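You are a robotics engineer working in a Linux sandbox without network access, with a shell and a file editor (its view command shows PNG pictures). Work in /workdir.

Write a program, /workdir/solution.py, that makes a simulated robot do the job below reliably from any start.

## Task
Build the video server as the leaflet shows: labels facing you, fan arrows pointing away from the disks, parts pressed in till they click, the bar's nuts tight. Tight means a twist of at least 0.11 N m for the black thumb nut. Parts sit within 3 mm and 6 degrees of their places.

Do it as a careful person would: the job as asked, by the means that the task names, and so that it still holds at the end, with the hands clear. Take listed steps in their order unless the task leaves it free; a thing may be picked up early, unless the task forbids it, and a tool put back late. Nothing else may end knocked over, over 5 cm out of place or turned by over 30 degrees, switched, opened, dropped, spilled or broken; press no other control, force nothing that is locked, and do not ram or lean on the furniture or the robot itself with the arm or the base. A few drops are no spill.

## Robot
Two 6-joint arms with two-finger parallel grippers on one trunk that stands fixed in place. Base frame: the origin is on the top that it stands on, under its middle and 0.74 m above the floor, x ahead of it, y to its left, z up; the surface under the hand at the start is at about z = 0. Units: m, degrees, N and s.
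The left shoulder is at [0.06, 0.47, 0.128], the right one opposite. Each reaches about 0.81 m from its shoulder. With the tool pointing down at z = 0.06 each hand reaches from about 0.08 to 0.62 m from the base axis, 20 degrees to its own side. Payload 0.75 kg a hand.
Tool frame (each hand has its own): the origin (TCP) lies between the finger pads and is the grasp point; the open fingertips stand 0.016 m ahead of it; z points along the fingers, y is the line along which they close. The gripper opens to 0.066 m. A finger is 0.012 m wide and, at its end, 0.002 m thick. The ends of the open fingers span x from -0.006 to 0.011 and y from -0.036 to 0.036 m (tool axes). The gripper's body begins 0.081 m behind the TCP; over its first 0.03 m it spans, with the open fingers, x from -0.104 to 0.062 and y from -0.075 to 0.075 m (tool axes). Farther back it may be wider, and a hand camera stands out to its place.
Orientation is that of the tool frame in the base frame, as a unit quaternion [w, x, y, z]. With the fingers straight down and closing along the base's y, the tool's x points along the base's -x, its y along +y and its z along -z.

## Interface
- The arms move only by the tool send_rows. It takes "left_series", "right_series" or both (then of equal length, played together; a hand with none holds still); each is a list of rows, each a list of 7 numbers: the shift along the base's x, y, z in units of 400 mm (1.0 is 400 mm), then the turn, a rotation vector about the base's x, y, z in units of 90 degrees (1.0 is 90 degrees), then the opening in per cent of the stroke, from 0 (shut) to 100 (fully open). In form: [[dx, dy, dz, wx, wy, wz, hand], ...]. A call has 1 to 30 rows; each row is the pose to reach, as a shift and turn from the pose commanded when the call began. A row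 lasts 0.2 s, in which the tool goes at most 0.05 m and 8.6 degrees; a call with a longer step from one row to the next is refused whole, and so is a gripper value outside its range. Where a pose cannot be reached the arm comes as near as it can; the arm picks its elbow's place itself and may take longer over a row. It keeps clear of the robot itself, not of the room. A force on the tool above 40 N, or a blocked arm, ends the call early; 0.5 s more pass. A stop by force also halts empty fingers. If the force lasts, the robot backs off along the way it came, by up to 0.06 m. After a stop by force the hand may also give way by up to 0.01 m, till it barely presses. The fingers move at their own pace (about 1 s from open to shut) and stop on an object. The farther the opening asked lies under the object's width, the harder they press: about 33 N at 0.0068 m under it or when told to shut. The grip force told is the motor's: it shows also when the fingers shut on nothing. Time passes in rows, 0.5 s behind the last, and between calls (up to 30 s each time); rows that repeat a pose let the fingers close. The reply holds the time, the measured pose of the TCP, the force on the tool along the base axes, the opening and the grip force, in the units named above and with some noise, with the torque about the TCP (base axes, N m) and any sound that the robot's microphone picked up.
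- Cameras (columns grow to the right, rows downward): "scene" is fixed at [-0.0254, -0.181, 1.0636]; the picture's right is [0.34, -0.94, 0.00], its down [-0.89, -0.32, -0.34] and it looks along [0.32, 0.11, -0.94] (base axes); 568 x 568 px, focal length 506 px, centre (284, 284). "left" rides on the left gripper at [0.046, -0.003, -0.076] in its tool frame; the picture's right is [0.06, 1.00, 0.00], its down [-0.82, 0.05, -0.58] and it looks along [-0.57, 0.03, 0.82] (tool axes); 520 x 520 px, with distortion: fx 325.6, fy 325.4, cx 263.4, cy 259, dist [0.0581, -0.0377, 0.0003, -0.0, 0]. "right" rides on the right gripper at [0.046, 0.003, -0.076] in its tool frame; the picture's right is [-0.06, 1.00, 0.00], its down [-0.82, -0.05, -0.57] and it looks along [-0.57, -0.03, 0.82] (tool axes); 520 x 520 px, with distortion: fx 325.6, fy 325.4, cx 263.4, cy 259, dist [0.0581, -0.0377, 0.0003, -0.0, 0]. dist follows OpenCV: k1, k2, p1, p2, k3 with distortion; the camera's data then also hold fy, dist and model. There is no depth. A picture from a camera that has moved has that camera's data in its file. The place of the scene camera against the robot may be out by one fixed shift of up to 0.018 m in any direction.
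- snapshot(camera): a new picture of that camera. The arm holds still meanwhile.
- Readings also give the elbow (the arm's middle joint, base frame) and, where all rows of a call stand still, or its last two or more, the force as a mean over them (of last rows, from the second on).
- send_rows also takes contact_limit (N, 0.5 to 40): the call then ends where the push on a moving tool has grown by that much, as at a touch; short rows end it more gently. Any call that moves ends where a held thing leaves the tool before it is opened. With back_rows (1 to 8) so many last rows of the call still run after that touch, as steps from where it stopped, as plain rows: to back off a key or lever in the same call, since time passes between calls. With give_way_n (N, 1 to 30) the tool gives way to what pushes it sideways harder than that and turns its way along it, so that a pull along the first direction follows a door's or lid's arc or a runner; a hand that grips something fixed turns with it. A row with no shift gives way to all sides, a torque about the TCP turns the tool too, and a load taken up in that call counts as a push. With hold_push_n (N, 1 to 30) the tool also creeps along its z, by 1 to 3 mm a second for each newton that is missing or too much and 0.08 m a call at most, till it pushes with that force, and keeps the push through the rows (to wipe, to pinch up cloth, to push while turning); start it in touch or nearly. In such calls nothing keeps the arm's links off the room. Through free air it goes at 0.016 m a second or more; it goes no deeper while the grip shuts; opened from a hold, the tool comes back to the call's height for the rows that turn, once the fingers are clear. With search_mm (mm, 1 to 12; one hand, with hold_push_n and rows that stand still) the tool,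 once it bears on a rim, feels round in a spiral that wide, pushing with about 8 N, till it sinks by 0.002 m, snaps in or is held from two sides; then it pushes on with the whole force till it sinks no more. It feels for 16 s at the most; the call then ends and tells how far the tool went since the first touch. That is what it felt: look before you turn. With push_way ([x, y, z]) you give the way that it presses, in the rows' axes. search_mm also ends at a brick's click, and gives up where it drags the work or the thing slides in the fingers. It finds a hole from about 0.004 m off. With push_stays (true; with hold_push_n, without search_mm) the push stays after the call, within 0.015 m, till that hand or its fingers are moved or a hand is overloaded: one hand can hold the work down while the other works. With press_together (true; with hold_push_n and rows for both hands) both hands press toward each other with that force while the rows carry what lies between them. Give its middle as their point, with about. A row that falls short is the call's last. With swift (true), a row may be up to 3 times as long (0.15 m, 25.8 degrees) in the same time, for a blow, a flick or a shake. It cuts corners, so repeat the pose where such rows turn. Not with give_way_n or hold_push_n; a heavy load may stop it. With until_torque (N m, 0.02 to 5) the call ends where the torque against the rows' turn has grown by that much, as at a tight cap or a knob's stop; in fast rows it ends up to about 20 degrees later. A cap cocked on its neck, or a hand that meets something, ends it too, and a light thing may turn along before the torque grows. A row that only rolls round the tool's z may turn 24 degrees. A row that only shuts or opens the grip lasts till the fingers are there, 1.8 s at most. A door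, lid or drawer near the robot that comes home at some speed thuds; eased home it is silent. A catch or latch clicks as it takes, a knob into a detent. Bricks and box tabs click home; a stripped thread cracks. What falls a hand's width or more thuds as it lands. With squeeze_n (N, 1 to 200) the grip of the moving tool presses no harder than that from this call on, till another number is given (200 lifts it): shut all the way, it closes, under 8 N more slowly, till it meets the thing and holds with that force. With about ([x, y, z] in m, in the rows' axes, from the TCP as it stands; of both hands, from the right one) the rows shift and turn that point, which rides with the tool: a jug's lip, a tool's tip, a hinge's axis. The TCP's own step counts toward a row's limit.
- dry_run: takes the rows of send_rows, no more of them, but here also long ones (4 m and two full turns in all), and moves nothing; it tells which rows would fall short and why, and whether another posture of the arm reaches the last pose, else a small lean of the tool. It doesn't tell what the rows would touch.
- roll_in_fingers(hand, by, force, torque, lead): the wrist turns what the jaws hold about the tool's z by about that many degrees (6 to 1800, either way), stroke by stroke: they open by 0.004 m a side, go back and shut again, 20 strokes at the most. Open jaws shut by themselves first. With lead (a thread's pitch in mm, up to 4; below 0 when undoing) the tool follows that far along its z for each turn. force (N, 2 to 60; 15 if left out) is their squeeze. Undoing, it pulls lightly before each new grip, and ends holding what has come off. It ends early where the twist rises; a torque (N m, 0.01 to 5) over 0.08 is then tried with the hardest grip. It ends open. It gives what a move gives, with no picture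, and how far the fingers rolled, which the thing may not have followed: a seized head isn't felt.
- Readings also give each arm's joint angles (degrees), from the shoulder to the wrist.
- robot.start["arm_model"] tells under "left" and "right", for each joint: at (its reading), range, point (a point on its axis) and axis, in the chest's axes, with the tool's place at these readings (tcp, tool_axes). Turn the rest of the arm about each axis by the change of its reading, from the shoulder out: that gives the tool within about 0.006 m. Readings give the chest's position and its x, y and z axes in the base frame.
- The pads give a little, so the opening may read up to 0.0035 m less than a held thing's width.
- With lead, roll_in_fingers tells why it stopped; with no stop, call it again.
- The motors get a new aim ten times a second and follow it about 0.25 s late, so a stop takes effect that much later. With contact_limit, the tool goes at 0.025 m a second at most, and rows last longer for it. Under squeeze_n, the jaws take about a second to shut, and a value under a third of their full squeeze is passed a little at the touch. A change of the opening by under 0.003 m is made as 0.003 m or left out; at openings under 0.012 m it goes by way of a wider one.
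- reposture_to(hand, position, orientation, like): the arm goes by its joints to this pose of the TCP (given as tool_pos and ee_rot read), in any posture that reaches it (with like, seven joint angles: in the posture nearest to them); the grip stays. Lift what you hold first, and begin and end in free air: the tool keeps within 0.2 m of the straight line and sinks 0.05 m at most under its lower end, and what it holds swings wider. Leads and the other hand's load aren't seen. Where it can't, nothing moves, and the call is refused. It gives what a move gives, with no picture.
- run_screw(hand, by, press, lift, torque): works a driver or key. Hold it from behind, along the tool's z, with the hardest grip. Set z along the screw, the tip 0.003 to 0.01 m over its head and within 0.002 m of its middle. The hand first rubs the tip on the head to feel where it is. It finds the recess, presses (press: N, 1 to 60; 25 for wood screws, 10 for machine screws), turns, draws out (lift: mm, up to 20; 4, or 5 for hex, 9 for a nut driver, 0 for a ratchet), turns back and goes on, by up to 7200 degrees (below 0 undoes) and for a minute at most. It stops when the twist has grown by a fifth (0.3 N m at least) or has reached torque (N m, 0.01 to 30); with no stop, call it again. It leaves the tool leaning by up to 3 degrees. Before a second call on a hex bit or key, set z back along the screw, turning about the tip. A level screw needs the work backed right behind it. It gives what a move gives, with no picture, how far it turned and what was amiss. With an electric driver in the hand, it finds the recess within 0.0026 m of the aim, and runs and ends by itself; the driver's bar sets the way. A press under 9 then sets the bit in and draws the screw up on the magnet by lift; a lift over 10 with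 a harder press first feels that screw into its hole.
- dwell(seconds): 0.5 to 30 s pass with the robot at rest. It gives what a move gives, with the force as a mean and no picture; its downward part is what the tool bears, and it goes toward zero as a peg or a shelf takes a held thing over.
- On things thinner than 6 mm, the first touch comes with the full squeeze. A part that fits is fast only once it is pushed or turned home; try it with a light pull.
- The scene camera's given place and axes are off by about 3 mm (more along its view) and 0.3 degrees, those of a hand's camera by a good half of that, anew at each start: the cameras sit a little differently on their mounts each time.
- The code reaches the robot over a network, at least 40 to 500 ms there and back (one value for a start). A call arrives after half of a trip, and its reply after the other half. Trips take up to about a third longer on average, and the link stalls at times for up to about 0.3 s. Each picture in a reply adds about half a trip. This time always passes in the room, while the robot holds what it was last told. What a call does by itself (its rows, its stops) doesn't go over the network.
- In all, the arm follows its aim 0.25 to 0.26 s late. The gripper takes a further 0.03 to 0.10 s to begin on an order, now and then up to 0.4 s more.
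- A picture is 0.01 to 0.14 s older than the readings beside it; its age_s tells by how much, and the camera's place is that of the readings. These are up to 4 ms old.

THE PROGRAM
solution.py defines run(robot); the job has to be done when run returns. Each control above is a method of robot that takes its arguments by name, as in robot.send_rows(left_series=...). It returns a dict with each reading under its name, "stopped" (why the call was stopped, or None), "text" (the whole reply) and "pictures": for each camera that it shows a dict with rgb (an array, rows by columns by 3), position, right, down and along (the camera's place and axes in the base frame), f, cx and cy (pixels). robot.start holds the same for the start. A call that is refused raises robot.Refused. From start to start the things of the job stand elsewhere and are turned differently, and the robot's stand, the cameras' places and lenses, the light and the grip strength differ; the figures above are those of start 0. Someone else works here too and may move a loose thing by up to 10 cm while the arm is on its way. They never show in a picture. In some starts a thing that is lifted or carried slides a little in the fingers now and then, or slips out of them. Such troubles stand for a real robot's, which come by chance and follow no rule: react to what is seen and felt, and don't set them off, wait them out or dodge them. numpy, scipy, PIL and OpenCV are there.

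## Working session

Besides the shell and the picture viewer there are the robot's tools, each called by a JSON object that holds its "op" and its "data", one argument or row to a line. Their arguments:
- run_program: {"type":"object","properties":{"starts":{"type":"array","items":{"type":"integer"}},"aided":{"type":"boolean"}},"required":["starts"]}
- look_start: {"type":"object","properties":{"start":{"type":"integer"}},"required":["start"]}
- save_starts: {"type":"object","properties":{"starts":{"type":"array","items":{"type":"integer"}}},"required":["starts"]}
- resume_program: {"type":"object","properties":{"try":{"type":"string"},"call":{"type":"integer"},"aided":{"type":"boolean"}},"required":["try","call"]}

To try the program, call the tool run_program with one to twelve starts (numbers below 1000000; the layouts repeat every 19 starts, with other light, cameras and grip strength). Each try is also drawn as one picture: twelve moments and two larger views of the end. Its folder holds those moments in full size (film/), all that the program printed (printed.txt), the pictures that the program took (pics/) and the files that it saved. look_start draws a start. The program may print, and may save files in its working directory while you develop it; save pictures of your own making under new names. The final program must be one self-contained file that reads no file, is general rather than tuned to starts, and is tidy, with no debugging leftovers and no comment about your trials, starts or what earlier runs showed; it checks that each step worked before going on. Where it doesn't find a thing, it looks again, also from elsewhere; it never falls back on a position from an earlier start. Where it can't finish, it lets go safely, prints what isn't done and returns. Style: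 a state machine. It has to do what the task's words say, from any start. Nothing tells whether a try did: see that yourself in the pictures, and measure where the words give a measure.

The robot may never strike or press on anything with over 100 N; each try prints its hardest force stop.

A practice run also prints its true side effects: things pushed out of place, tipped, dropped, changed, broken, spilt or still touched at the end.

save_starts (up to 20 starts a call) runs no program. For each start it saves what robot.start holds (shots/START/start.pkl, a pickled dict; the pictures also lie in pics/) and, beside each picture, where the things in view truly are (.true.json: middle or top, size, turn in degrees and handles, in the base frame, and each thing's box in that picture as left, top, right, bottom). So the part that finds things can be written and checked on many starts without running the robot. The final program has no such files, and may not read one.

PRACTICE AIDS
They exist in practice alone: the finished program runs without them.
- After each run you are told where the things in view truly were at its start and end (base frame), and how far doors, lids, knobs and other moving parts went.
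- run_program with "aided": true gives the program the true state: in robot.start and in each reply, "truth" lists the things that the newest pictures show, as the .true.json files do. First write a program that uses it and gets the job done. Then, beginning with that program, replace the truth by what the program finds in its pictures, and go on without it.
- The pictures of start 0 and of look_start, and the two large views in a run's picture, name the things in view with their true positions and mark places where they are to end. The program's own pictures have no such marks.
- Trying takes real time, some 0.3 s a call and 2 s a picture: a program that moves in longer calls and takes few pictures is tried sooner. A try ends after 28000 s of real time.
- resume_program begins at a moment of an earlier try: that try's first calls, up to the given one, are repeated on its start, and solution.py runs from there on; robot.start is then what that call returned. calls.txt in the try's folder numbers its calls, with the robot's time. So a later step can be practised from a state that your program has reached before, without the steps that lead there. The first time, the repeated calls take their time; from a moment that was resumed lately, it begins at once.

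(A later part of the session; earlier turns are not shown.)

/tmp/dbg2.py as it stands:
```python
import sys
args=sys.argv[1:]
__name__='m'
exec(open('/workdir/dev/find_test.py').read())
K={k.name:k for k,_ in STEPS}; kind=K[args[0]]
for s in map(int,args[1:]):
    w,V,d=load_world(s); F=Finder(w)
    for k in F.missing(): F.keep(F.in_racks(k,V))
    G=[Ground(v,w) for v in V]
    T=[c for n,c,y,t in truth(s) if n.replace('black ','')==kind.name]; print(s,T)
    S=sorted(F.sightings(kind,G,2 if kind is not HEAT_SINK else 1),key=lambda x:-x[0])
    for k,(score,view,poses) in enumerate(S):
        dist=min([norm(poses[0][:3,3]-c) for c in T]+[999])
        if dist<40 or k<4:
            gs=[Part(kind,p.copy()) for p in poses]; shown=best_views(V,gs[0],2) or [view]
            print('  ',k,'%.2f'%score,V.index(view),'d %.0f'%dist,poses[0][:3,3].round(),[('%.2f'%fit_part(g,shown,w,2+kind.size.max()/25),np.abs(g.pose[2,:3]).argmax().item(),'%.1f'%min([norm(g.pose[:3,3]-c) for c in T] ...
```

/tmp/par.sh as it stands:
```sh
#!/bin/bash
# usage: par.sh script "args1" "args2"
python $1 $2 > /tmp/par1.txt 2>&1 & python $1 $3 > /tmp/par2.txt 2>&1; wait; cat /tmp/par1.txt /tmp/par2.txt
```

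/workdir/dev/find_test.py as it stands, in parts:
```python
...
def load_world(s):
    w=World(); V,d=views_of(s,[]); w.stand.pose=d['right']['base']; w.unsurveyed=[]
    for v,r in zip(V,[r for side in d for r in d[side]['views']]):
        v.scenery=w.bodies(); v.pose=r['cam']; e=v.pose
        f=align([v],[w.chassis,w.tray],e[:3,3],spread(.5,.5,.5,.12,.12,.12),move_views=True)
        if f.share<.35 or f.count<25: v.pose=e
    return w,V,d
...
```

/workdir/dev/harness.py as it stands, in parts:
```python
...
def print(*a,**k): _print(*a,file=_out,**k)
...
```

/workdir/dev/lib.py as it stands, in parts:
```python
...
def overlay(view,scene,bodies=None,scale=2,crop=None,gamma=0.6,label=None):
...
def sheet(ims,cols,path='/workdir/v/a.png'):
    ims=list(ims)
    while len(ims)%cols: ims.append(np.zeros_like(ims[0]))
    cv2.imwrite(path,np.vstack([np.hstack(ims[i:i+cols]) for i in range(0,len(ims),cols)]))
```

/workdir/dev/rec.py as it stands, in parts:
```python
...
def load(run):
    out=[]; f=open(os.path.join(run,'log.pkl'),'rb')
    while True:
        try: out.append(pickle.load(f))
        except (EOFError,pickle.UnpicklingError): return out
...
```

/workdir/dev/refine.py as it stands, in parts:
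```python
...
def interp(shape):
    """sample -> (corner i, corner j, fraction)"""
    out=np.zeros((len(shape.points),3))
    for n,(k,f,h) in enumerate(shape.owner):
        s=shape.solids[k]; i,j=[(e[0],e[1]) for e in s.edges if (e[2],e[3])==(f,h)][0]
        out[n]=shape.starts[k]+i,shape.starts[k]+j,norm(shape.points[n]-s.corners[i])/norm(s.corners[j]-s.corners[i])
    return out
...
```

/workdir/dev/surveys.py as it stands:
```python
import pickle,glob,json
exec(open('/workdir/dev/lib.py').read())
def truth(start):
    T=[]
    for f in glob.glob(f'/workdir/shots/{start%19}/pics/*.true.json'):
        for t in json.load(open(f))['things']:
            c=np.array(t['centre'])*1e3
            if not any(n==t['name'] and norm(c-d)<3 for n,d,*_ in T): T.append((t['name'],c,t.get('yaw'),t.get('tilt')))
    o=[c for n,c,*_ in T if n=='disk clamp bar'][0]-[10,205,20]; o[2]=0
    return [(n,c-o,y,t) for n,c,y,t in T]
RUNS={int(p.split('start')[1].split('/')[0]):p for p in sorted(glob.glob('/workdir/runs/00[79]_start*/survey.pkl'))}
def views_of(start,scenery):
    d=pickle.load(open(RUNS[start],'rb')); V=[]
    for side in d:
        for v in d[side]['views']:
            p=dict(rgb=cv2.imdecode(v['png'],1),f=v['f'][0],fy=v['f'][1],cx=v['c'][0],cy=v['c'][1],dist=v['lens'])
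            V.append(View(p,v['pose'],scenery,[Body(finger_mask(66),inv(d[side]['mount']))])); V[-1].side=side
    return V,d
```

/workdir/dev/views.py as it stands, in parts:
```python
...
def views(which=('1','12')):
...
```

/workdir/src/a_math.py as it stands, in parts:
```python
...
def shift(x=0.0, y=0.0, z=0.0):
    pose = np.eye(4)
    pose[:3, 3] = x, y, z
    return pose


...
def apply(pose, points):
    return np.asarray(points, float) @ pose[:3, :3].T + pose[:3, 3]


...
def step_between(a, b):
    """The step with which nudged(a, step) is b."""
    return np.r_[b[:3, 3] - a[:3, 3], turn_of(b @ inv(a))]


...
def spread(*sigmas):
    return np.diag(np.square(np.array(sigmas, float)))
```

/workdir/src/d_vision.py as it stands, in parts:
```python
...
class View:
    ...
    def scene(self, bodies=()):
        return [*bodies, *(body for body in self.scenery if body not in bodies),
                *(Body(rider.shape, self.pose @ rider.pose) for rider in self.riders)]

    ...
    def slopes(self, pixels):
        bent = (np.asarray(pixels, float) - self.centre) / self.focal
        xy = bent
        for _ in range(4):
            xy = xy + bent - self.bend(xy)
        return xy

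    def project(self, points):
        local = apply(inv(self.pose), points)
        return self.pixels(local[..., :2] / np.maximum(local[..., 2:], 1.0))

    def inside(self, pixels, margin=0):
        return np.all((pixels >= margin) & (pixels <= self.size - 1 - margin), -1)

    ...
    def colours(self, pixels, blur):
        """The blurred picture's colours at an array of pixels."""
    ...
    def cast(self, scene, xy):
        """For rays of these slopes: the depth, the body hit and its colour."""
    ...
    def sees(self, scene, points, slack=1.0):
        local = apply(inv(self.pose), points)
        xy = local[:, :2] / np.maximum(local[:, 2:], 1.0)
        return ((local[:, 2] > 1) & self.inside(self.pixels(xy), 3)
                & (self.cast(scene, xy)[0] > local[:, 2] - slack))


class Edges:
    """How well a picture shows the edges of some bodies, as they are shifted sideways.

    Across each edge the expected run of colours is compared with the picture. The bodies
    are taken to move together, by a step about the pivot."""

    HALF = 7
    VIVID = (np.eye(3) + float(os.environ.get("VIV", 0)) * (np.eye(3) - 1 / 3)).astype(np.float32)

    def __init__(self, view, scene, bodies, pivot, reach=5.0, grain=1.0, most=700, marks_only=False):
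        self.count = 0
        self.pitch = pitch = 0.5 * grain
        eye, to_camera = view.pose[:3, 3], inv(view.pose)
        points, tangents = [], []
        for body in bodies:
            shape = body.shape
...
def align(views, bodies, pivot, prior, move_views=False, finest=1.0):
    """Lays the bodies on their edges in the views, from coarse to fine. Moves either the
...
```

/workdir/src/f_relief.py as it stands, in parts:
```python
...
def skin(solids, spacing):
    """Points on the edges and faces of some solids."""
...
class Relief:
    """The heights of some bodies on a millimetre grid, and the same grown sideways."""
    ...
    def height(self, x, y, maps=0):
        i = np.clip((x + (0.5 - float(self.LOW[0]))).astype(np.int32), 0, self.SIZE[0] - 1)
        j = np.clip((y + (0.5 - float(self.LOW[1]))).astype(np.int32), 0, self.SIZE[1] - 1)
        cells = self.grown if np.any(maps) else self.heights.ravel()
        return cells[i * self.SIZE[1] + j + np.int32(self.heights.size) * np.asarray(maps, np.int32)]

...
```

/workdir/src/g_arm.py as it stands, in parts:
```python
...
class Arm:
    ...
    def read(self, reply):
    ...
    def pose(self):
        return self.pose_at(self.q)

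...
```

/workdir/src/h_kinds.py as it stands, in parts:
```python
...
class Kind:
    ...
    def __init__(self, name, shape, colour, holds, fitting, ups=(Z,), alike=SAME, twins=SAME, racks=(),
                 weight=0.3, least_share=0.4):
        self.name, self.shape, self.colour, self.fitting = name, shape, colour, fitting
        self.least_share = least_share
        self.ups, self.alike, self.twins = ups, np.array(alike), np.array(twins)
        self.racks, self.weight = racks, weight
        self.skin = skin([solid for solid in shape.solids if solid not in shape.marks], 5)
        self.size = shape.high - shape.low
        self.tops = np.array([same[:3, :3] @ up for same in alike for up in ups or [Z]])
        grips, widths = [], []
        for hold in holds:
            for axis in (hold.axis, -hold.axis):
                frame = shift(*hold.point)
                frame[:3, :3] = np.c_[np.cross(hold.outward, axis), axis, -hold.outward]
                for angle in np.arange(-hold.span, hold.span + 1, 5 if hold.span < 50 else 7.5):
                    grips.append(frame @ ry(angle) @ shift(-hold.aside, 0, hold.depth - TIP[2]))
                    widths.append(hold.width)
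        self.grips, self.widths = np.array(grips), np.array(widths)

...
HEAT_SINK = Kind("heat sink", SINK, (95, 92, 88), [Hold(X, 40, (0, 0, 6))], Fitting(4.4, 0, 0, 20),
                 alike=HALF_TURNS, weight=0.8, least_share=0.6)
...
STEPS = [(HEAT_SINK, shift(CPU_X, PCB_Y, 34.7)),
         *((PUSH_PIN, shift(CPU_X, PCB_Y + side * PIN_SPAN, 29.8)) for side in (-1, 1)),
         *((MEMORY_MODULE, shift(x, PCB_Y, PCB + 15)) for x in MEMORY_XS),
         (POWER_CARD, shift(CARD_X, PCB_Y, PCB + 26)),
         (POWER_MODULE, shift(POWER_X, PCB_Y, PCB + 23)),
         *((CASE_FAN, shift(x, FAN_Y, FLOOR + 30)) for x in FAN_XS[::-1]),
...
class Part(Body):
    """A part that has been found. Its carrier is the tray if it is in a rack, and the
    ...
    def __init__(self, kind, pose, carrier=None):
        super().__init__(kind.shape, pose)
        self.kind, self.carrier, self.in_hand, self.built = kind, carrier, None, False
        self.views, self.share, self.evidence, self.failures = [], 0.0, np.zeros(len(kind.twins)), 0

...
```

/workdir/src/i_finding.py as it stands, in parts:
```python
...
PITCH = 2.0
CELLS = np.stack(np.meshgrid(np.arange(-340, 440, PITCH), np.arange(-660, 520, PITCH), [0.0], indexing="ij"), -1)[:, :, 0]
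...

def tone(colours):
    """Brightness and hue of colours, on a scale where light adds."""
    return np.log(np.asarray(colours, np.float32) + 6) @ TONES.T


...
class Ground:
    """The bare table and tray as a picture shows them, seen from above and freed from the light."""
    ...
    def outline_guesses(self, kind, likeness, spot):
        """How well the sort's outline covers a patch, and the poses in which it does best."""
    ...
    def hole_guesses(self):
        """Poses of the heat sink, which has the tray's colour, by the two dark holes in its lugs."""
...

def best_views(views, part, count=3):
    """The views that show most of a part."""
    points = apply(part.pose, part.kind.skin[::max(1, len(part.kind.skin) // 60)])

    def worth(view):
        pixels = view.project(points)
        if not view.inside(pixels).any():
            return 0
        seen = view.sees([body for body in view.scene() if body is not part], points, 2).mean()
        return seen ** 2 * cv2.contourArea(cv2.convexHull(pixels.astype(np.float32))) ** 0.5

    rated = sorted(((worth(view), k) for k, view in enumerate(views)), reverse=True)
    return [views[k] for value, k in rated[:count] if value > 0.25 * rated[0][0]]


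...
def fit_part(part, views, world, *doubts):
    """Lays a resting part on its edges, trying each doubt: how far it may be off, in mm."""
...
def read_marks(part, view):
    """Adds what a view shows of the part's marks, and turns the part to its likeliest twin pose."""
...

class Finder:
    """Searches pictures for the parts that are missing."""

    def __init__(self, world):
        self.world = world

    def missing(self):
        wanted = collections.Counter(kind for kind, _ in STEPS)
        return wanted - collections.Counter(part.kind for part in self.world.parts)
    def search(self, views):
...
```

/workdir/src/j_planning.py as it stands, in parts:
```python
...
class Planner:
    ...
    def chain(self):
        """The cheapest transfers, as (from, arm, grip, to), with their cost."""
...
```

```bash
cd /workdir; sed -i 's/(np.eye(3) + float(os.environ.get("VIV", 0)) \* (np.eye(3) - 1 \/ 3)).astype(np.float32)/(2 * np.eye(3) - 1 \/ 3).astype(np.float32)/' src/d_vision.py; cat > /tmp/dbg3.py <<'E'
__name__='m'
exec(open('/workdir/dev/find_test.py').read())
w,V,d=load_world(12); F=Finder(w); F.search(V); ims=[]
for p in w.parts:
    if p.kind is THUMB_NUT:
        print(p.pose,p.share)
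        for v in p.views[:5]: ims.append(overlay(v,v.scene([p]),[p],scale=3,crop=(p.pose[:3,3],50)))
sheet(ims,5); print([(n,c) for n,c,y,t in truth(12) if 'nut' in n])
E
python /tmp/dbg3.py; python /tmp/dbg2.py "push pin" 0 3 4 6 8
```

```text
[[   0.      0.08   -1.    146.88]
 [  -0.      1.      0.08 -232.41]
 [   1.      0.      0.     17.31]
 [   0.      0.      0.      1.  ]] 0.8225357677418323
[[   1.      0.03   -0.   -200.77]
 [  -0.03    1.     -0.    204.81]
 [   0.      0.      1.      6.09]
 [   0.      0.      0.      1.  ]] 0.8051009595291674
[('black thumb nut', array([124., 314.,  14.])), ('black thumb nut', array([-201.,  205.,    6.]))]
0 [array([ 199., -279.,    7.]), array([ 146., -125.,   15.])]
   0 0.65 8 d 94 [ 276. -333.    7.] [('0.28', 0, '96.5'), ('0.29', 0, '98.6'), ('0.24', 0, '95.2'), ('0.20', 2, '98.2')]
   1 0.59 9 d 51 [ 127. -173.   15.] [('0.49', 0, '51.4'), ('0.37', 0, '55.6'), ('0.47', 0, '52.4'), ('0.29', 2, '53.8')]
   2 0.58 7 d 6 [ 204. -280.   10.] [('0.61', 2, '5.9'), ('0.98', 0, '0.8'), ('0.89', 0, '0.9'), ('0.56', 0, '7.6')]
   3 0.58 0 d 67 [ 213. -214.    7.] [('0.36', 0, '68.3'), ('0.31', 0, '66.7'), ('0.28', 0, '67.3'), ('0.23', 2, '71.3')]
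   8 0.48 2 d 3 [ 199. -282.    7.] [('0.99', 0, '0.8'), ('0.49', 0, '7.0'), ('0.46', 0, '6.4'), ('0.60', 2, '6.0')]
   12 0.43 10 d 17 [ 162. -129.   15.] [('0.35', 0, '9.8'), ('0.38', 0, '11.8'), ('0.58', 0, '9.3'), ('0.29', 2, '13.6')]
   13 0.42 11 d 6 [ 150. -129.   15.] [('0.66', 0, '1.0'), ('0.72', 0, '0.6'), ('0.65', 0, '0.6'), ('0.27', 2, '13.4')]
3 [array([127.,  14.,  15.]), array([ -53., -420.,    7.])]
   0 0.72 9 d 230 [  21. -190.   15.] [('0.31', 0, '232.1'), ('0.14', 0, '222.0'), ('0.21', 0, '233.4'), ('0.15', 2, '230.5')]
   1 0.72 1 d 214 [  29. -222.   15.] [('0.39', 0, '214.7'), ('0.44', 0, '214.7'), ('0.37', 0, '205.7'), ('0.27', 2, '209.8')]
   2 0.67 1 d 351 [ 303. -290.    7.] [('0.27', 0, '353.2'), ('0.30', 0, '353.6'), ('0.34', 0, '354.1'), ('0.24', 2, '347.1')]
   3 0.64 8 d 336 [ 292. -279.    7.] [('0.27', 0, '334.3'), ('0.27', 0, '337.4'), ('0.24', 0, '333.6'), ('0.21', 2, '342.7')]
   5 0.54 4 d 4 [ -53. -424.    7.] [('0.93', 0, '1.8'), ('0.95', 0, '1.8'), ('0.68', 0, '9.9'), ('0.30', 2, '7.9')]
   6 0.51 9 d 3 [ -55. -422.    7.] [('0.94', 0, '1.8'), ('0.93', 0, '1.8'), ('0.93', 0, '1.9'), ('0.31', 2, '8.1')]
   8 0.51 6 d 3 [ -54. -423.    7.] [('0.93', 0, '1.8'), ('0.94', 0, '1.8'), ('0.94', 0, '1.8'), ('0.42', 2, '6.2')]
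   11 0.43 1 d 9 [121.  21.  15.] [('0.50', 0, '6.7'), ('0.53', 0, '7.6'), ('0.47', 0, '9.8'), ('0.36', 2, '7.2')]
   15 0.30 10 d 4 [131.  15.  15.] [('0.88', 0, '0.6'), ('0.51', 0, '1.5'), ('0.44', 0, '9.8'), ('0.38', 2, '5.4')]
4 [array([-113., -355.,   15.]), array([  91., -363.,   15.])]
   0 0.74 9 d 185 [  24. -190.   15.] [('0.17', 0, '185.7'), ('0.19', 0, '180.0'), ('0.17', 0, '186.4'), ('0.12', 2, '183.1')]
   1 0.74 1 d 149 [  29. -228.   15.] [('0.29', 0, '145.8'), ('0.24', 2, '146.5'), ('0.35', 0, '151.7'), ('0.38', 0, '151.8')]
   2 0.71 1 d 158 [ 214. -265.    7.] [('0.27', 0, '155.3'), ('0.27', 0, '151.1'), ('0.26', 0, '158.4'), ('0.25', 2, '154.5')]
   3 0.70 2 d 146 [ 209. -276.    7.] [('0.31', 0, '148.4'), ('0.34', 0, '150.5'), ('0.32', 0, '149.3'), ('0.24', 2, '146.8')]
   7 0.54 3 d 5 [-112. -360.   15.] [('0.43', 0, '7.5'), ('0.50', 0, '8.4'), ('0.60', 0, '12.1'), ('0.29', 2, '7.3')]
   9 0.52 4 d 14 [-112. -369.   15.] [('0.46', 0, '8.6'), ('0.39', 0, '8.9'), ('0.37', 0, '8.9'), ('0.32', 2, '7.1')]
   10 0.47 5 d 5 [  92. -367.   15.] [('0.92', 0, '1.2'), ('0.95', 0, '1.2'), ('0.81', 0, '8.8'), ('0.39', 2, '7.6')]
   11 0.46 7 d 11 [  85. -371.   18.] [('0.38', 2, '6.7'), ('0.44', 0, '3.9'), ('0.94', 0, '1.2'), ('0.75', 0, '9.1')]
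   14 0.43 6 d 12 [-123. -361.   15.] [('0.57', 0, '6.6'), ('0.59', 0, '6.4'), ('0.60', 0, '6.9'), ('0.45', 2, '6.2')]
6 [array([ 280., -278.,    7.]), array([ 149., -100.,   15.])]
   0 0.66 7 d 96 [ 274. -373.    7.] [('0.26', 0, '96.8'), ('0.36', 0, '93.6'), ('0.38', 0, '97.1'), ('0.31', 2, '92.1')]
   1 0.65 8 d 99 [ 271. -376.    7.] [('0.30', 0, '96.3'), ('0.32', 0, '96.4'), ('0.31', 2, '96.9'), ('0.23', 0, '94.6')]
   2 0.62 6 d 435 [-124. -438.    7.] [('0.38', 0, '435.4'), ('0.41', 0, '435.9'), ('0.42', 0, '435.6'), ('0.30', 2, '428.1')]
   3 0.62 5 d 85 [ 240. -354.    7.] [('0.41', 0, '87.8'), ('0.39', 0, '88.9'), ('0.36', 0, '88.8'), ('0.35', 2, '88.9')]
   4 0.61 8 d 4 [ 279. -278.   10.] [('0.50', 2, '4.8'), ('0.73', 0, '0.7'), ('0.79', 0, '1.3'), ('0.68', 0, '1.6')]
   7 0.58 1 d 3 [ 282. -278.    7.] [('0.82', 0, '1.2'), ('0.77', 0, '0.9'), ('0.73', 0, '1.0'), ('0.53', 2, '4.9')]
   14 0.35 2 d 4 [150. -98.  18.] [('0.63', 2, '6.3'), ('0.40', 0, '3.3'), ('0.34', 0, '7.8'), ('0.50', 0, '6.0')]
   15 0.30 11 d 7 [ 156. -100.   15.] [('0.41', 0, '7.4'), ('0.37', 0, '12.5'), ('0.45', 0, '5.2'), ('0.66', 2, '6.3')]
8 [array([ 108., -442.,    7.]), array([-245., -192.,    7.])]
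   0 0.76 5 d 178 [ -69. -217.   15.] [('0.32', 0, '179.3'), ('0.37', 0, '179.3'), ('0.21', 2, '179.9')]
   1 0.76 10 d 217 [ -43. -272.   15.] [('0.38', 0, '214.7'), ('0.46', 0, '215.7'), ('0.45', 0, '221.1'), ('0.22', 2, '221.5')]
   2 0.70 3 d 216 [ -40. -258.   15.] [('0.32', 0, '219.4'), ('0.27', 0, '223.9'), ('0.32', 0, '219.0'), ('0.26', 2, '217.9')]
   3 0.67 9 d 135 [-110. -189.   15.] [('0.30', 0, '138.9'), ('0.24', 0, '140.2'), ('0.26', 0, '140.1'), ('0.24', 2, '138.1')]
   9 0.59 7 d 2 [ 107. -443.    7.] [('0.92', 0, '1.2'), ('0.90', 0, '1.2'), ('0.71', 0, '9.1'), ('0.52', 2, '5.9')]
   10 0.58 6 d 4 [ 109. -446.    7.] [('0.91', 0, '1.3'), ('0.89', 0, '1.3'), ('0.72', 0, '9.6'), ('0.52', 2, '5.8')]
   15 0.52 4 d 5 [-242. -196.    7.] [('0.61', 0, '4.5'), ('0.88', 0, '1.3'), ('0.89', 0, '1.3'), ('0.52', 2, '6.4')]
```

View /workdir/v/a.png

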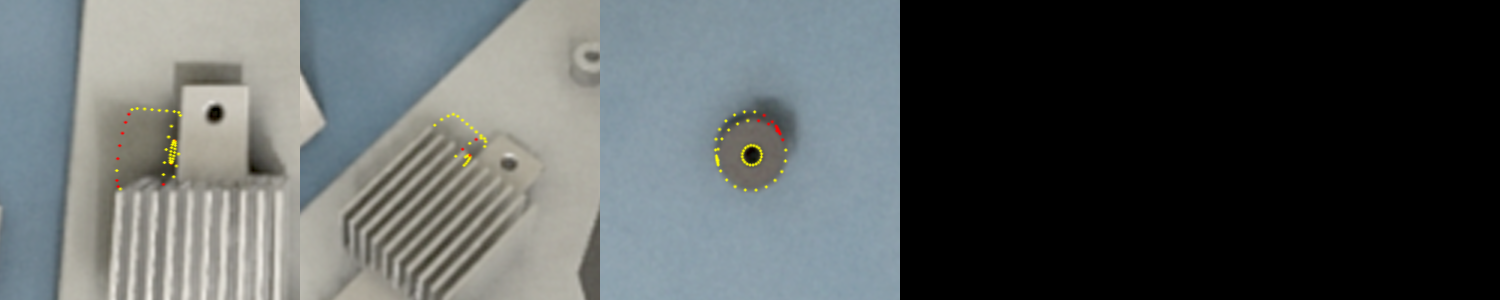

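```bash
cd /workdir; python - <<'E'
s=open('src/i_finding.py').read()
a=s.index('class Finder')
s=s[:a]+'''def find_leaflet(world, views):
    """Lays the leaflet, which leans behind the kit, on its edges."""
    leaflet, results = world.leaflet, []
    points = apply(LEAFLET_PLACE, LEAFLET.points[LEAFLET.points[:, 2] < 120])
    views = sorted(views, key=lambda view: -view.inside(view.project(points)).sum())[:6]
    for y in range(-40, 41, 20):
        leaflet.pose = shift(y=y) @ LEAFLET_PLACE
        fit = align(views, [leaflet], leaflet.pose[:3, 3], spread(7, 8, 0.1, 0.1, 2, 1.2), finest=1.8)
        results.append((fit.share, leaflet.pose))
    leaflet.pose = max(results, key=lambda result: result[0])[1]


class Finder:
    """Searches pictures for the parts that are missing, and tells where to look next."""

    def __init__(self, world):
        self.world, self.views, self.strangers = world, [], []
        self.leads, self.visited, self.fruitless = [], [], 0
        self.coverage = np.zeros(CELLS.shape[:2], np.float32)

    def missing(self):
        wanted = collections.Counter(kind for kind, _ in STEPS)
        return wanted - collections.Counter(part.kind for part in self.world.parts)

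    def search(self, views):
        self.views = self.views[-20:] + views
        self.fruitless += 1
        for kind in self.missing():
            self.keep(self.in_racks(kind))
        grounds = [Ground(view, self.world) for view in views]
        for ground in grounds:
            distance = norm(ground.points - ground.view.pose[:3, 3], axis=2)
            self.coverage[ground.window] += ground.shown * (250 / distance) ** 3
            self.strangers.append(Strangers(ground))
        for kind, count in sorted(self.missing().items(), key=lambda item: -item[0].size.prod()):
            if kind.ups:
                self.keep(self.on_ground(kind, grounds, count))
        self.world.clutter = clutter(self.strangers, self.world.parts)

    def keep(self, parts):
        for part in sorted(parts, key=lambda part: -part.share):
            if part.kind not in self.missing() or any(
                    norm(part.pose[:3, 3] - other.pose[:3, 3]) < (part.kind.size.min() + other.kind.size.min()) / 2
                    for other in self.world.parts):
                continue
            if part.share > part.kind.least_share:
                self.world.parts.append(part)
                self.fruitless = 0
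                for view in self.views:
                    view.scenery.append(part)
            else:
                self.leads.append(Lead(part.share / part.kind.least_share, part.kind, part.pose[:3, 3]))

    def confirm(self, part):
        views = best_views(self.views, part, 6)
        if views and part.share > 0.6 * part.kind.least_share:
            for view in views:
                read_marks(part, view)
            fit_part(part, views[:3], self.world, 1, 2.5)
        return part

    def in_racks(self, kind):
        for rack in kind.racks:
            part = Part(kind, self.world.tray.pose @ rack, self.world.tray)
            fit_part(part, best_views(self.views, part, 2), self.world, 0)
            yield self.confirm(part)

    def sightings(self, kind, grounds, most):
        if kind is HEAT_SINK:
            return [guess for ground in grounds for guess in ground.hole_guesses()]
        patches = sorted((patch for ground in grounds for patch in ground.patches(kind)), key=lambda patch: -patch[0])
        points, sightings = [], []
        for _, ground, likeness, spot in patches:
            point = ground.points[tuple(spot)]
            if (len(points) < most and ground.view.sees(self.world.parts, point[None])[0]
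                    and sum(norm(point - other) < 0.7 * kind.size.max() for other in points) < 2):
                points.append(point)
                sightings.append(ground.outline_guesses(kind, likeness, spot))
        return sightings

    def on_ground(self, kind, grounds, count):
        most, sure, parts = 4 + int(len(grounds) * count / 3), [], []
        doubt = 1 if kind is HEAT_SINK else 2 + kind.size.max() / 25
        for score, view, poses in sorted(self.sightings(kind, grounds, most + 6), key=lambda sighting: -sighting[0]):
            if len(parts) < most and score > 0.2 and view.sees(sure, poses[0][None, :3, 3], 0)[0]:
                guesses = [Part(kind, pose) for pose in poses]
                shown = best_views(self.views, guesses[0], 2) or [view]
                best = max(guesses, key=lambda guess: fit_part(guess, shown, self.world, doubt))
                parts.append(self.confirm(best))
                sure += [best] * int(best.share > kind.least_share + 0.15)
                if len(sure) == count:
                    break
        return parts

    def revisit(self, view):
        """Fits the loose parts that a view shows from close by. Those that are gone are forgotten."""
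        for part in [part for part in self.world.parts if not part.built and part.in_hand is None]:
            points = apply(part.pose, part.kind.skin[::max(1, len(part.kind.skin) // 60)])
            if (norm(part.pose[:3, 3] - view.pose[:3, 3]) < 230
                    and view.sees([body for body in view.scene() if body is not part], points, 2).mean() > 0.7):
                self.refit(part, view)

    def refit(self, part, view):
        before = part.pose
        if fit_part(part, [view], self.world, 1, 2 + part.kind.size.max() / 25) > 0.8 * part.kind.least_share:
            read_marks(part, view)
            return True
        part.pose = before
        self.forget(part)
        view.scenery.remove(part)
        return False

    def forget(self, part):
        """Gives up on where a part was, and on all pictures that may show it there."""
        self.world.parts.remove(part)
        self.views, self.visited, self.fruitless = [], [], 0
        self.leads = [Lead(2, part.kind, part.pose[:3, 3] * [1, 1, 0])]
        self.coverage += 1
        self.coverage[norm(CELLS - self.leads[0].point, axis=2) < 140] = 0

    def next_place(self, arms):
        """The best lead that has not been followed up, in turns with what has been seen least."""
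        leads = [lead for lead in self.leads if lead.kind in self.missing() and lead.promise > 0.55
                 and all(norm(lead.point - point) > 25 for point in self.visited)]
        if leads and len(self.visited) % 3 < 2:
            point = max(leads, key=lambda lead: lead.promise).point
        else:
            reach = np.min([norm((CELLS - apply(arm.calibration.base, arm.chain.shoulder))[..., :2], axis=2)
                            for arm in arms], 0)
            ahead = apply(inv(self.world.stand.pose), CELLS)
            free = self.world.relief().height(CELLS[..., 0], CELLS[..., 1]) <= BOARD_TOP
            unseen = np.exp(-self.coverage) * free * (reach < 640) * (ahead[..., 0] > 20) * (np.abs(ahead[..., 1]) < 540)
            point = CELLS.reshape(-1, 3)[cv2.GaussianBlur(unseen.astype(np.float32), (0, 0), 14).argmax()]
            self.coverage[norm(CELLS - point, axis=2) < 50] += 1
        self.visited.append(point)
        return point
'''
a=s.index('def best_views')
s=s[:a]+'''class Strangers:
    """The cells at which a picture shows something of a strange hue, such as a cloth."""

    def __init__(self, ground):
        self.view, self.window, self.shown = ground.view, ground.window, ground.shown
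        self.strange = ground.shown & (norm(ground.change[..., 1:], axis=2) > 0.5)


def clutter(all_strangers, parts):
    """A relief of the things that belong neither to the kit nor to its parts."""
    votes = np.zeros(CELLS.shape[:2])
    for seen in all_strangers:
        seen.strange[seen.strange] = seen.view.sees(parts, CELLS[seen.window][seen.strange])
        votes[seen.window] += seen.shown * np.where(seen.strange, 1, -1)
    mask = cv2.morphologyEx((votes > 0).astype(np.uint8), cv2.MORPH_CLOSE, np.ones((5, 5)))
    mask = cv2.morphologyEx(mask, cv2.MORPH_OPEN, np.ones((11, 11)))
    heights = np.minimum(0.8 * PITCH * cv2.distanceTransform(mask, cv2.DIST_L2, 3), 40) + BOARD_TOP * mask
    heights, relief = np.kron(heights, np.ones((int(PITCH),) * 2)), Relief([])
    i, j = (CELLS[0, 0, :2] - Relief.LOW).astype(int)
    relief.heights[i:i + heights.shape[0], j:j + heights.shape[1]] = heights
    return relief


'''+s[a:]
s=s.replace('''

def tone(colours):''','''Lead = collections.namedtuple("Lead", "promise kind point")


def tone(colours):''')
open('src/i_finding.py','w').write(s)
s=open('src/h_kinds.py').read()
s=s.replace("self.views, self.share, self.evidence, self.failures = [], 0.0,","self.share, self.evidence, self.failures = 0.0,")
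s=s.replace("weight=0.3, least_share=0.4)","weight=0.3, least_share=0.38)")
open('src/h_kinds.py','w').write(s)
s=open('dev/find_test.py').read()
s=s.replace("F=Finder(w); F.search(V)","find_leaflet(w,V); t1=time.process_time()-t; F=Finder(w); F.search(V); print('leaflet %.1fs'%t1,step_between(LEAFLET_PLACE,w.leaflet.pose)); cv2.imwrite('/tmp/relief%d.png'%s,np.dstack([w.relief().heights*3]*2+[np.where(w.clutter.heights>0,255,w.relief().heights*3)]).astype(np.uint8)[::-2,::-2]); pickle.dump(w.leaflet.pose,open('/tmp/leaflet%d.pkl'%s,'wb')); print('  leads',[(l.kind.name,'%.2f'%l.promise,l.point.round().tolist()) for l in sorted(F.leads,key=lambda l:-l.promise) if l.kind in F.missing()][:3])")
open('dev/find_test.py','w').write(s)
E
/tmp/par.sh dev/find_test.py "0 1 2 3 4 5" "6 7 8 9 10 12" | sed 's/memory.*disk [01]\.[0-9]*,//'; python -c "
import cv2,numpy as np
I=[cv2.imread('/tmp/relief%d.png'%s) for s in (0,1,2,3,4,5,6,7,8,9,10,12)]
cv2.imwrite('/workdir/v/a.png',cv2.resize(np.vstack([np.hstack(I[k:k+4]) for k in (0,4,8)]),None,fx=.6,fy=.6,interpolation=cv2.INTER_AREA))"
```

```text
leaflet 0.6s [  2.6  -16.94   0.1   -0.     0.05   1.22]
  leads []
0 cpu 10.9  power 1.00 [175], sink 0.74, fan 0.85 e1.8 [?0], **fan 0.83 e2.5[ -72. -388.   18.] [?0], nut 0.95 e1.7, nut 0.91, pin 0.94, pin 0.91 MISSING []
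leaflet 0.6s [ -3.98 -10.82   0.16  -0.04   0.06  -0.16]
  leads []
1 cpu 14.8  power 0.88 [?0], sink 0.75, fan 0.88 [129], fan 0.68 [121], nut 0.90, nut 0.87, pin 0.94, pin 0.88 MISSING []
leaflet 0.5s [-3.67 -9.96  0.15 -0.07 -0.01 -0.15]
  leads [('case fan', '0.85', [-136.0, -15.0, 18.0]), ('case fan', '0.84', [-135.0, -14.0, 23.0]), ('case fan', '0.70', [-11.0, -150.0, 20.0])]
2 cpu 15.3  power 0.96 [62], sink 0.72, fan 0.83 e2.3 [?0], nut 0.92, nut 0.80, pin 0.98, **pin 0.98 e144.0[ 203. -418.    6.] MISSING ['case fan']
leaflet 0.6s [-0.51  1.12  0.16 -0.15 -0.35 -2.28]
  leads [('case fan', '0.98', [-33.0, -309.0, 20.0]), ('case fan', '0.98', [-33.0, -309.0, 20.0]), ('case fan', '0.69', [76.0, -151.0, 20.0])]
3 cpu 16.9  power 0.96 e2.0 [36], sink 0.83, fan 0.80 [62], nut 0.93, nut 0.92, pin 0.94 e1.9, pin 0.93 MISSING ['case fan']
leaflet 0.5s [ -4.11 -10.25   0.14  -0.1    0.4   -0.21]
  leads [('case fan', '0.93', [17.0, -308.0, 20.0]), ('case fan', '0.86', [-34.0, -308.0, 20.0]), ('push pin', '0.77', [-119.0, -351.0, 14.0])]
4 cpu 14.4  power 0.99 [93], sink 0.83, **fan 0.55 e22.3[ 210. -272.   13.] [?0], nut 0.93, nut 0.87, pin 0.94 MISSING ['push pin', 'case fan']
leaflet 0.6s [ -4.08 -10.5    0.1   -0.13  -0.2   -0.16]
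  leads []
5 cpu 13.6  power 0.76 [?4], sink 0.77, fan 0.72 e2.5 [?0], fan 0.69 e2.0 [30], nut 0.89, nut 0.88, **pin 0.98 e314.8[ 184. -369.    6.], pin 0.90 MISSING []
leaflet 0.6s [ -3.98 -11.07   0.14   0.     0.37  -0.03]
  leads []
6 cpu 11.6  power 0.83 [37], sink 0.82, fan 0.95 e2.2 [155], **fan 0.79 e2.8[-117. -411.   18.] [?0], nut 0.97, nut 0.86 e1.8, pin 0.96, pin 0.92 MISSING []
leaflet 0.5s [ 3.34  3.58  0.17 -0.12 -0.35 -0.85]
  leads [('case fan', '0.98', [133.0, 62.0, 22.0]), ('case fan', '0.94', [-34.0, -308.0, 20.0]), ('case fan', '0.94', [-34.0, -308.0, 20.0])]
7 cpu 14.9  power 0.94 e2.1 [105], sink 0.80, fan 0.86 e1.8 [?0], nut 0.90, nut 0.88, pin 0.91, pin 0.91 MISSING ['case fan']
leaflet 0.6s [  2.12 -52.42   0.15   0.06  -1.96   0.07]
  leads []
8 cpu 8.8  power 0.83 [32], sink 0.70, fan 0.77 [155], nut 0.93, nut 0.91, pin 0.92, pin 0.88 MISSING ['case fan']
leaflet 0.5s [ 5.58 30.35  0.14  0.04 -0.23 -0.52]
  leads []
9 cpu 10.4  power 0.96 [174], sink 0.82, fan 0.91 e2.1 [104], **fan 0.87 e2.7[  31. -442.   11.] [?0], nut 0.92, nut 0.87, pin 0.97, pin 0.96 MISSING []
leaflet 0.6s [-3.77 -8.56  0.13 -0.06  0.17  1.05]
  leads []
10 cpu 11.6  power 0.99 [224], sink 0.81, fan 0.89 [157], fan 0.87 e1.9 [?0], nut 0.96 e1.7, nut 0.78, **pin 0.88 e99.0[  99. -324.   14.], **pin 0.87 e99.0[  99. -268.   14.] MISSING []
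leaflet 0.5s [ -1.89 -18.83   0.13  -0.     0.38  -1.88]
  leads []
12 cpu 9.2  power 0.98 [110], sink 0.82, fan 0.88 e1.9 [?0], fan 0.86 e1.7 [?0], **nut 0.82 e546.9[ 147. -232.   17.], nut 0.81, **pin 0.98 e99.0[  60. -454.    7.], **pin 0.92 e99.0[ 167. -406.    6.] MISSING []
```

View /workdir/v/a.png

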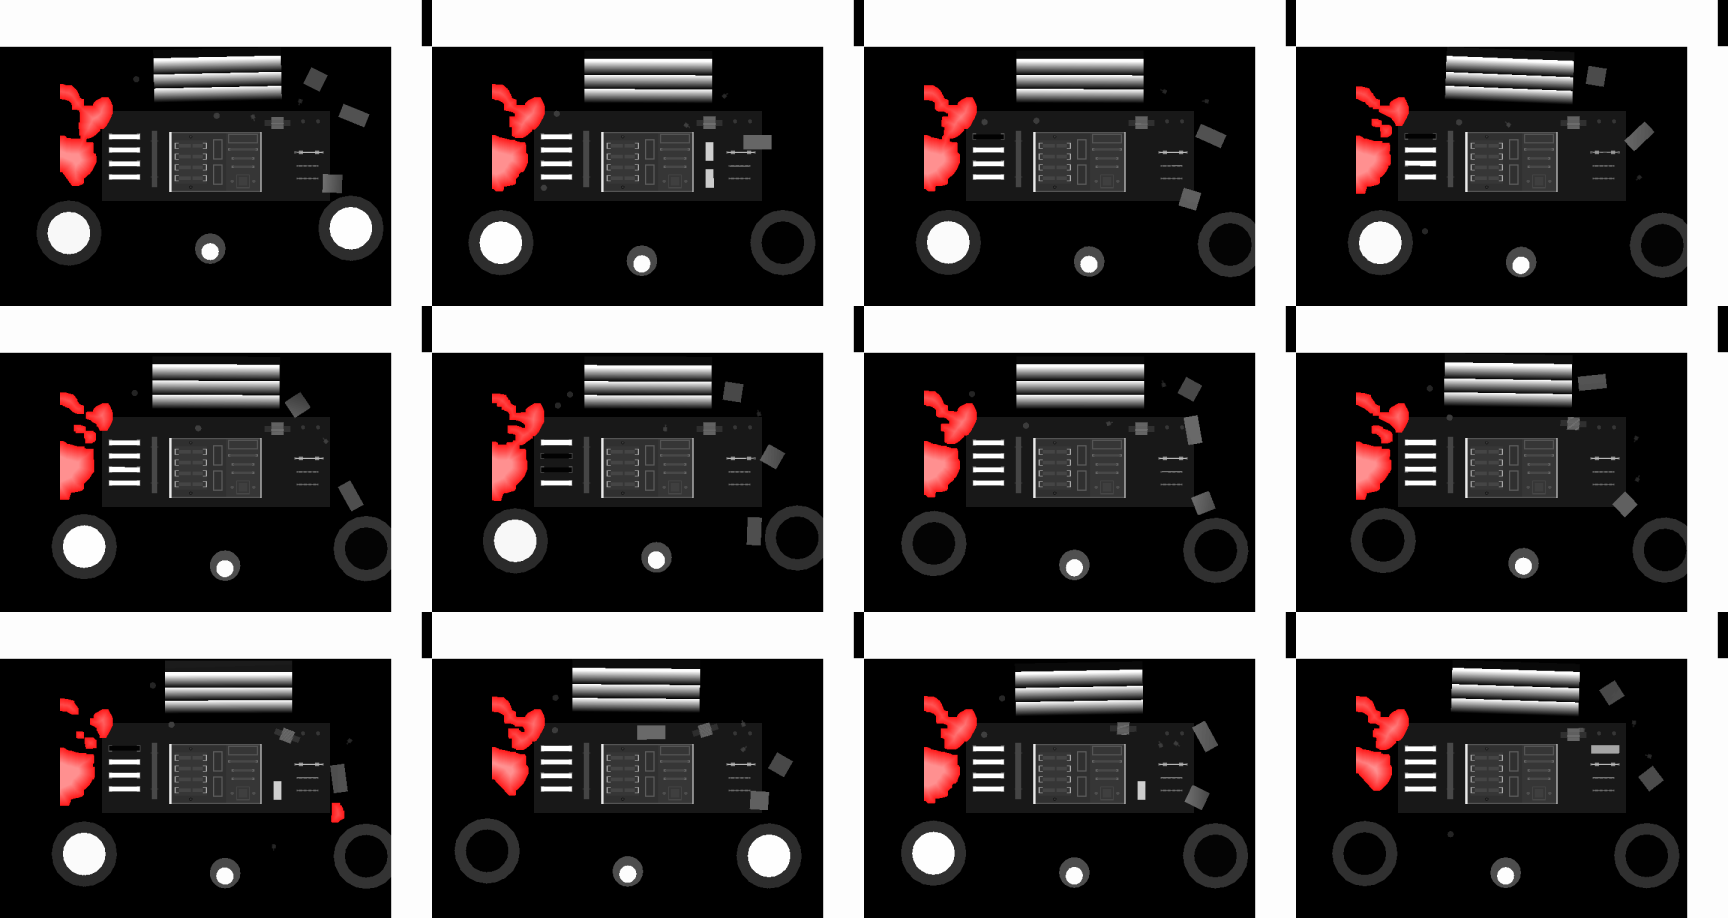

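```bash
cd /workdir; cat > /tmp/dbg4.py <<'E'
__name__='m'
exec(open('/workdir/dev/find_test.py').read())
import sys
def bright(part,views):
    points=apply(part.pose,0.9*part.kind.skin); points=points[points[:,2]>np.interp(.75,(0,1),(points[:,2].min(),points[:,2].max()))]; M=[]
    for view in views:
        px=view.project(points[::max(1,len(points)//60)]); _,hit,ex=view.cast(view.scene([part]),view.slopes(px)); sh=view.inside(px)&(hit==0)
        if sh.any(): M+=list((tone(view.colours(px[sh],1.0))-tone(ex[sh]))[:,0])
    return np.median(M) if M else np.nan
ims=[]
for s in map(int,sys.argv[1:]):
    w,V,d=load_world(s); w.leaflet.pose=pickle.load(open('/tmp/leaflet%d.pkl'%s,'rb')); F=Finder(w); allp=[]
    keep=F.keep
    def k2(parts):
        parts=list(parts); allp.extend((p,bright(p,best_views(V,p,3))) for p in parts if not p.carrier and p.share>.4); keep(parts)
    F.keep=k2; F.search(V); T=truth(s)
    for kind in (CASE_FAN,THUMB_NUT,PUSH_PIN,POWER_MODULE,HEAT_SINK):
        print(s,kind.name,' '.join('%s%.2f/%.2f'%('T' if min([norm(c-p.pose[:3,3]) for n,c,y,t in T if kind.name in n]+[99])<5 else 'f',p.share,b) for p,b in allp if p.kind is kind))
    for p in w.parts:
        if p.kind is CASE_FAN:
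            v=best_views(V,p,1)[0]; ims.append(cv2.getRectSubPix(v.rgb[...,::-1].copy(),(110,110),tuple(v.project(p.pose[:3,3]).tolist())))
sheet([cv2.resize(i,None,fx=3,fy=3,interpolation=cv2.INTER_CUBIC) for i in ims[:10]],5,'/workdir/v/f%s.png'%sys.argv[1])
E
/tmp/par.sh /tmp/dbg4.py "0 1 2 3 4 5" "6 7 8 9 10 12" | sort -k2,3 -s
```

```text
0 case fan T0.83/-0.21 T0.85/-0.51
1 case fan T0.68/-0.05 T0.68/-0.05 T0.88/-0.05 f0.48/0.59 f0.43/0.66
2 case fan T0.83/-0.05 f0.46/0.16 f0.47/0.09
3 case fan T0.80/-0.50 f0.54/0.63 f0.54/0.63
4 case fan f0.43/-0.13 f0.55/-0.34 f0.51/0.44 f0.47/0.39
5 case fan T0.72/-0.34 T0.69/-0.22 T0.69/-0.22 f0.49/-0.03 f0.51/0.05 f0.61/-0.14
6 case fan T0.79/-0.10 T0.95/-0.48
7 case fan f0.40/-0.19 T0.54/-0.30 T0.86/-0.15 f0.48/0.47 f0.44/0.38 f0.52/0.46 f0.52/0.46
8 case fan T0.77/-0.03 T0.76/-0.03
9 case fan T0.87/-0.29 T0.91/-0.22
10 case fan T0.89/0.11 T0.87/-0.09
12 case fan T0.86/-0.00 T0.88/-0.06
0 heat sink T0.71/-0.66 T0.71/-0.66 T0.74/-0.63 T0.71/-0.66
1 heat sink T0.75/-0.64 T0.75/-0.64 T0.74/-0.59 T0.74/-0.58
2 heat sink T0.72/-0.44 T0.72/-0.44 f0.53/-0.42 T0.72/-0.44
3 heat sink T0.83/-0.40
4 heat sink T0.83/-0.49
5 heat sink T0.77/-0.55
6 heat sink T0.82/-0.33
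7 heat sink T0.80/-0.46
8 heat sink T0.70/-0.58 T0.70/-0.58
9 heat sink T0.82/-0.52
10 heat sink T0.81/-0.56
12 heat sink T0.82/-0.23
0 power module T1.00/-0.14
1 power module T0.88/-0.05
2 power module T0.96/-0.02
3 power module T0.96/-0.01
4 power module T0.99/-0.05
5 power module T0.76/-0.05
6 power module T0.83/0.10
7 power module T0.94/-0.01
8 power module T0.83/-0.03
9 power module T0.96/0.06
10 power module T0.99/0.05
12 power module T0.98/0.18
0 push pin T0.94/-0.31 f0.62/-0.14 T0.91/-0.22
1 push pin T0.94/-0.28 f0.63/-0.12 T0.88/-0.10
2 push pin T0.98/-0.20 f0.98/-0.18
3 push pin T0.94/-0.07 f0.57/-0.24 f0.42/-0.56 f0.47/-0.39 f0.41/-0.61 f0.42/-0.92 T0.93/-0.23
4 push pin f0.53/-0.42 f0.48/-0.25 T0.94/-0.20 f0.56/-0.21 f0.41/-0.56 f0.44/-0.62 f0.40/-0.63 f0.41/-0.24 f0.42/-0.45
5 push pin f0.98/-0.29 f0.45/-1.11 T0.90/-0.07
6 push pin T0.96/-0.47 f0.42/-0.52 f0.42/-0.46 f0.65/-0.37 f0.42/-0.27 T0.92/0.01
7 push pin f0.40/-0.18 T0.91/-0.18 T0.91/-0.10
8 push pin f0.42/-1.44 T0.92/-0.28 T0.88/-0.09
9 push pin f0.73/-0.18 T0.97/-0.23 T0.96/-0.28
10 push pin f0.88/-0.16 f0.87/0.02 f0.43/-0.83 f0.44/-0.36 f0.42/-0.42
12 push pin f0.98/-0.06 f0.92/-0.06
0 thumb nut T0.91/0.22 T0.95/0.06
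1 thumb nut T0.87/0.19 T0.90/0.49 T0.87/0.19 f0.41/-0.10 f0.72/0.35 f0.50/0.40 f0.54/-0.08 f0.74/0.53 f0.76/0.25 f0.52/-0.06 f0.59/-0.15 f0.55/0.52
2 thumb nut T0.92/0.04 T0.80/0.27 T0.76/0.26 f0.55/0.69 f0.58/0.21 f0.60/-0.02 f0.59/0.71 f0.47/0.19 f0.47/0.10 f0.57/0.20
3 thumb nut T0.93/0.33 f0.51/0.19 T0.92/0.71
4 thumb nut T0.93/0.19 T0.87/0.22
5 thumb nut T0.88/0.23 T0.89/0.09
6 thumb nut T0.97/0.26 T0.86/0.42 T0.86/0.42 f0.84/0.67 f0.81/0.53 f0.70/1.03 f0.66/0.49 f0.72/0.09 f0.68/0.64 f0.62/0.69 f0.69/0.60 f0.45/0.88 f0.60/0.62 f0.58/1.10 f0.58/0.49
7 thumb nut T0.88/0.13 T0.90/0.14
8 thumb nut T0.91/0.11 T0.93/0.17
9 thumb nut T0.87/0.23 T0.87/0.23 T0.92/0.19 f0.63/0.24 f0.56/0.41 f0.72/-0.09 f0.66/0.45 f0.63/0.11 f0.70/0.07 f0.62/0.67 f0.44/0.45 f0.85/0.49 f0.53/0.19 f0.49/0.43
10 thumb nut T0.78/0.18 T0.96/-0.07 T0.78/0.19 f0.62/0.48 f0.64/0.50 f0.57/-0.24 f0.62/0.24 f0.55/0.56 f0.42/0.30 f0.45/0.57
12 thumb nut T0.70/0.22 T0.81/0.53 T0.70/0.23 f0.82/0.46 f0.68/0.47 f0.66/0.61 f0.65/0.67 f0.56/-0.06 f0.49/0.48 f0.52/0.66 f0.52/0.68 f0.74/0.72
```

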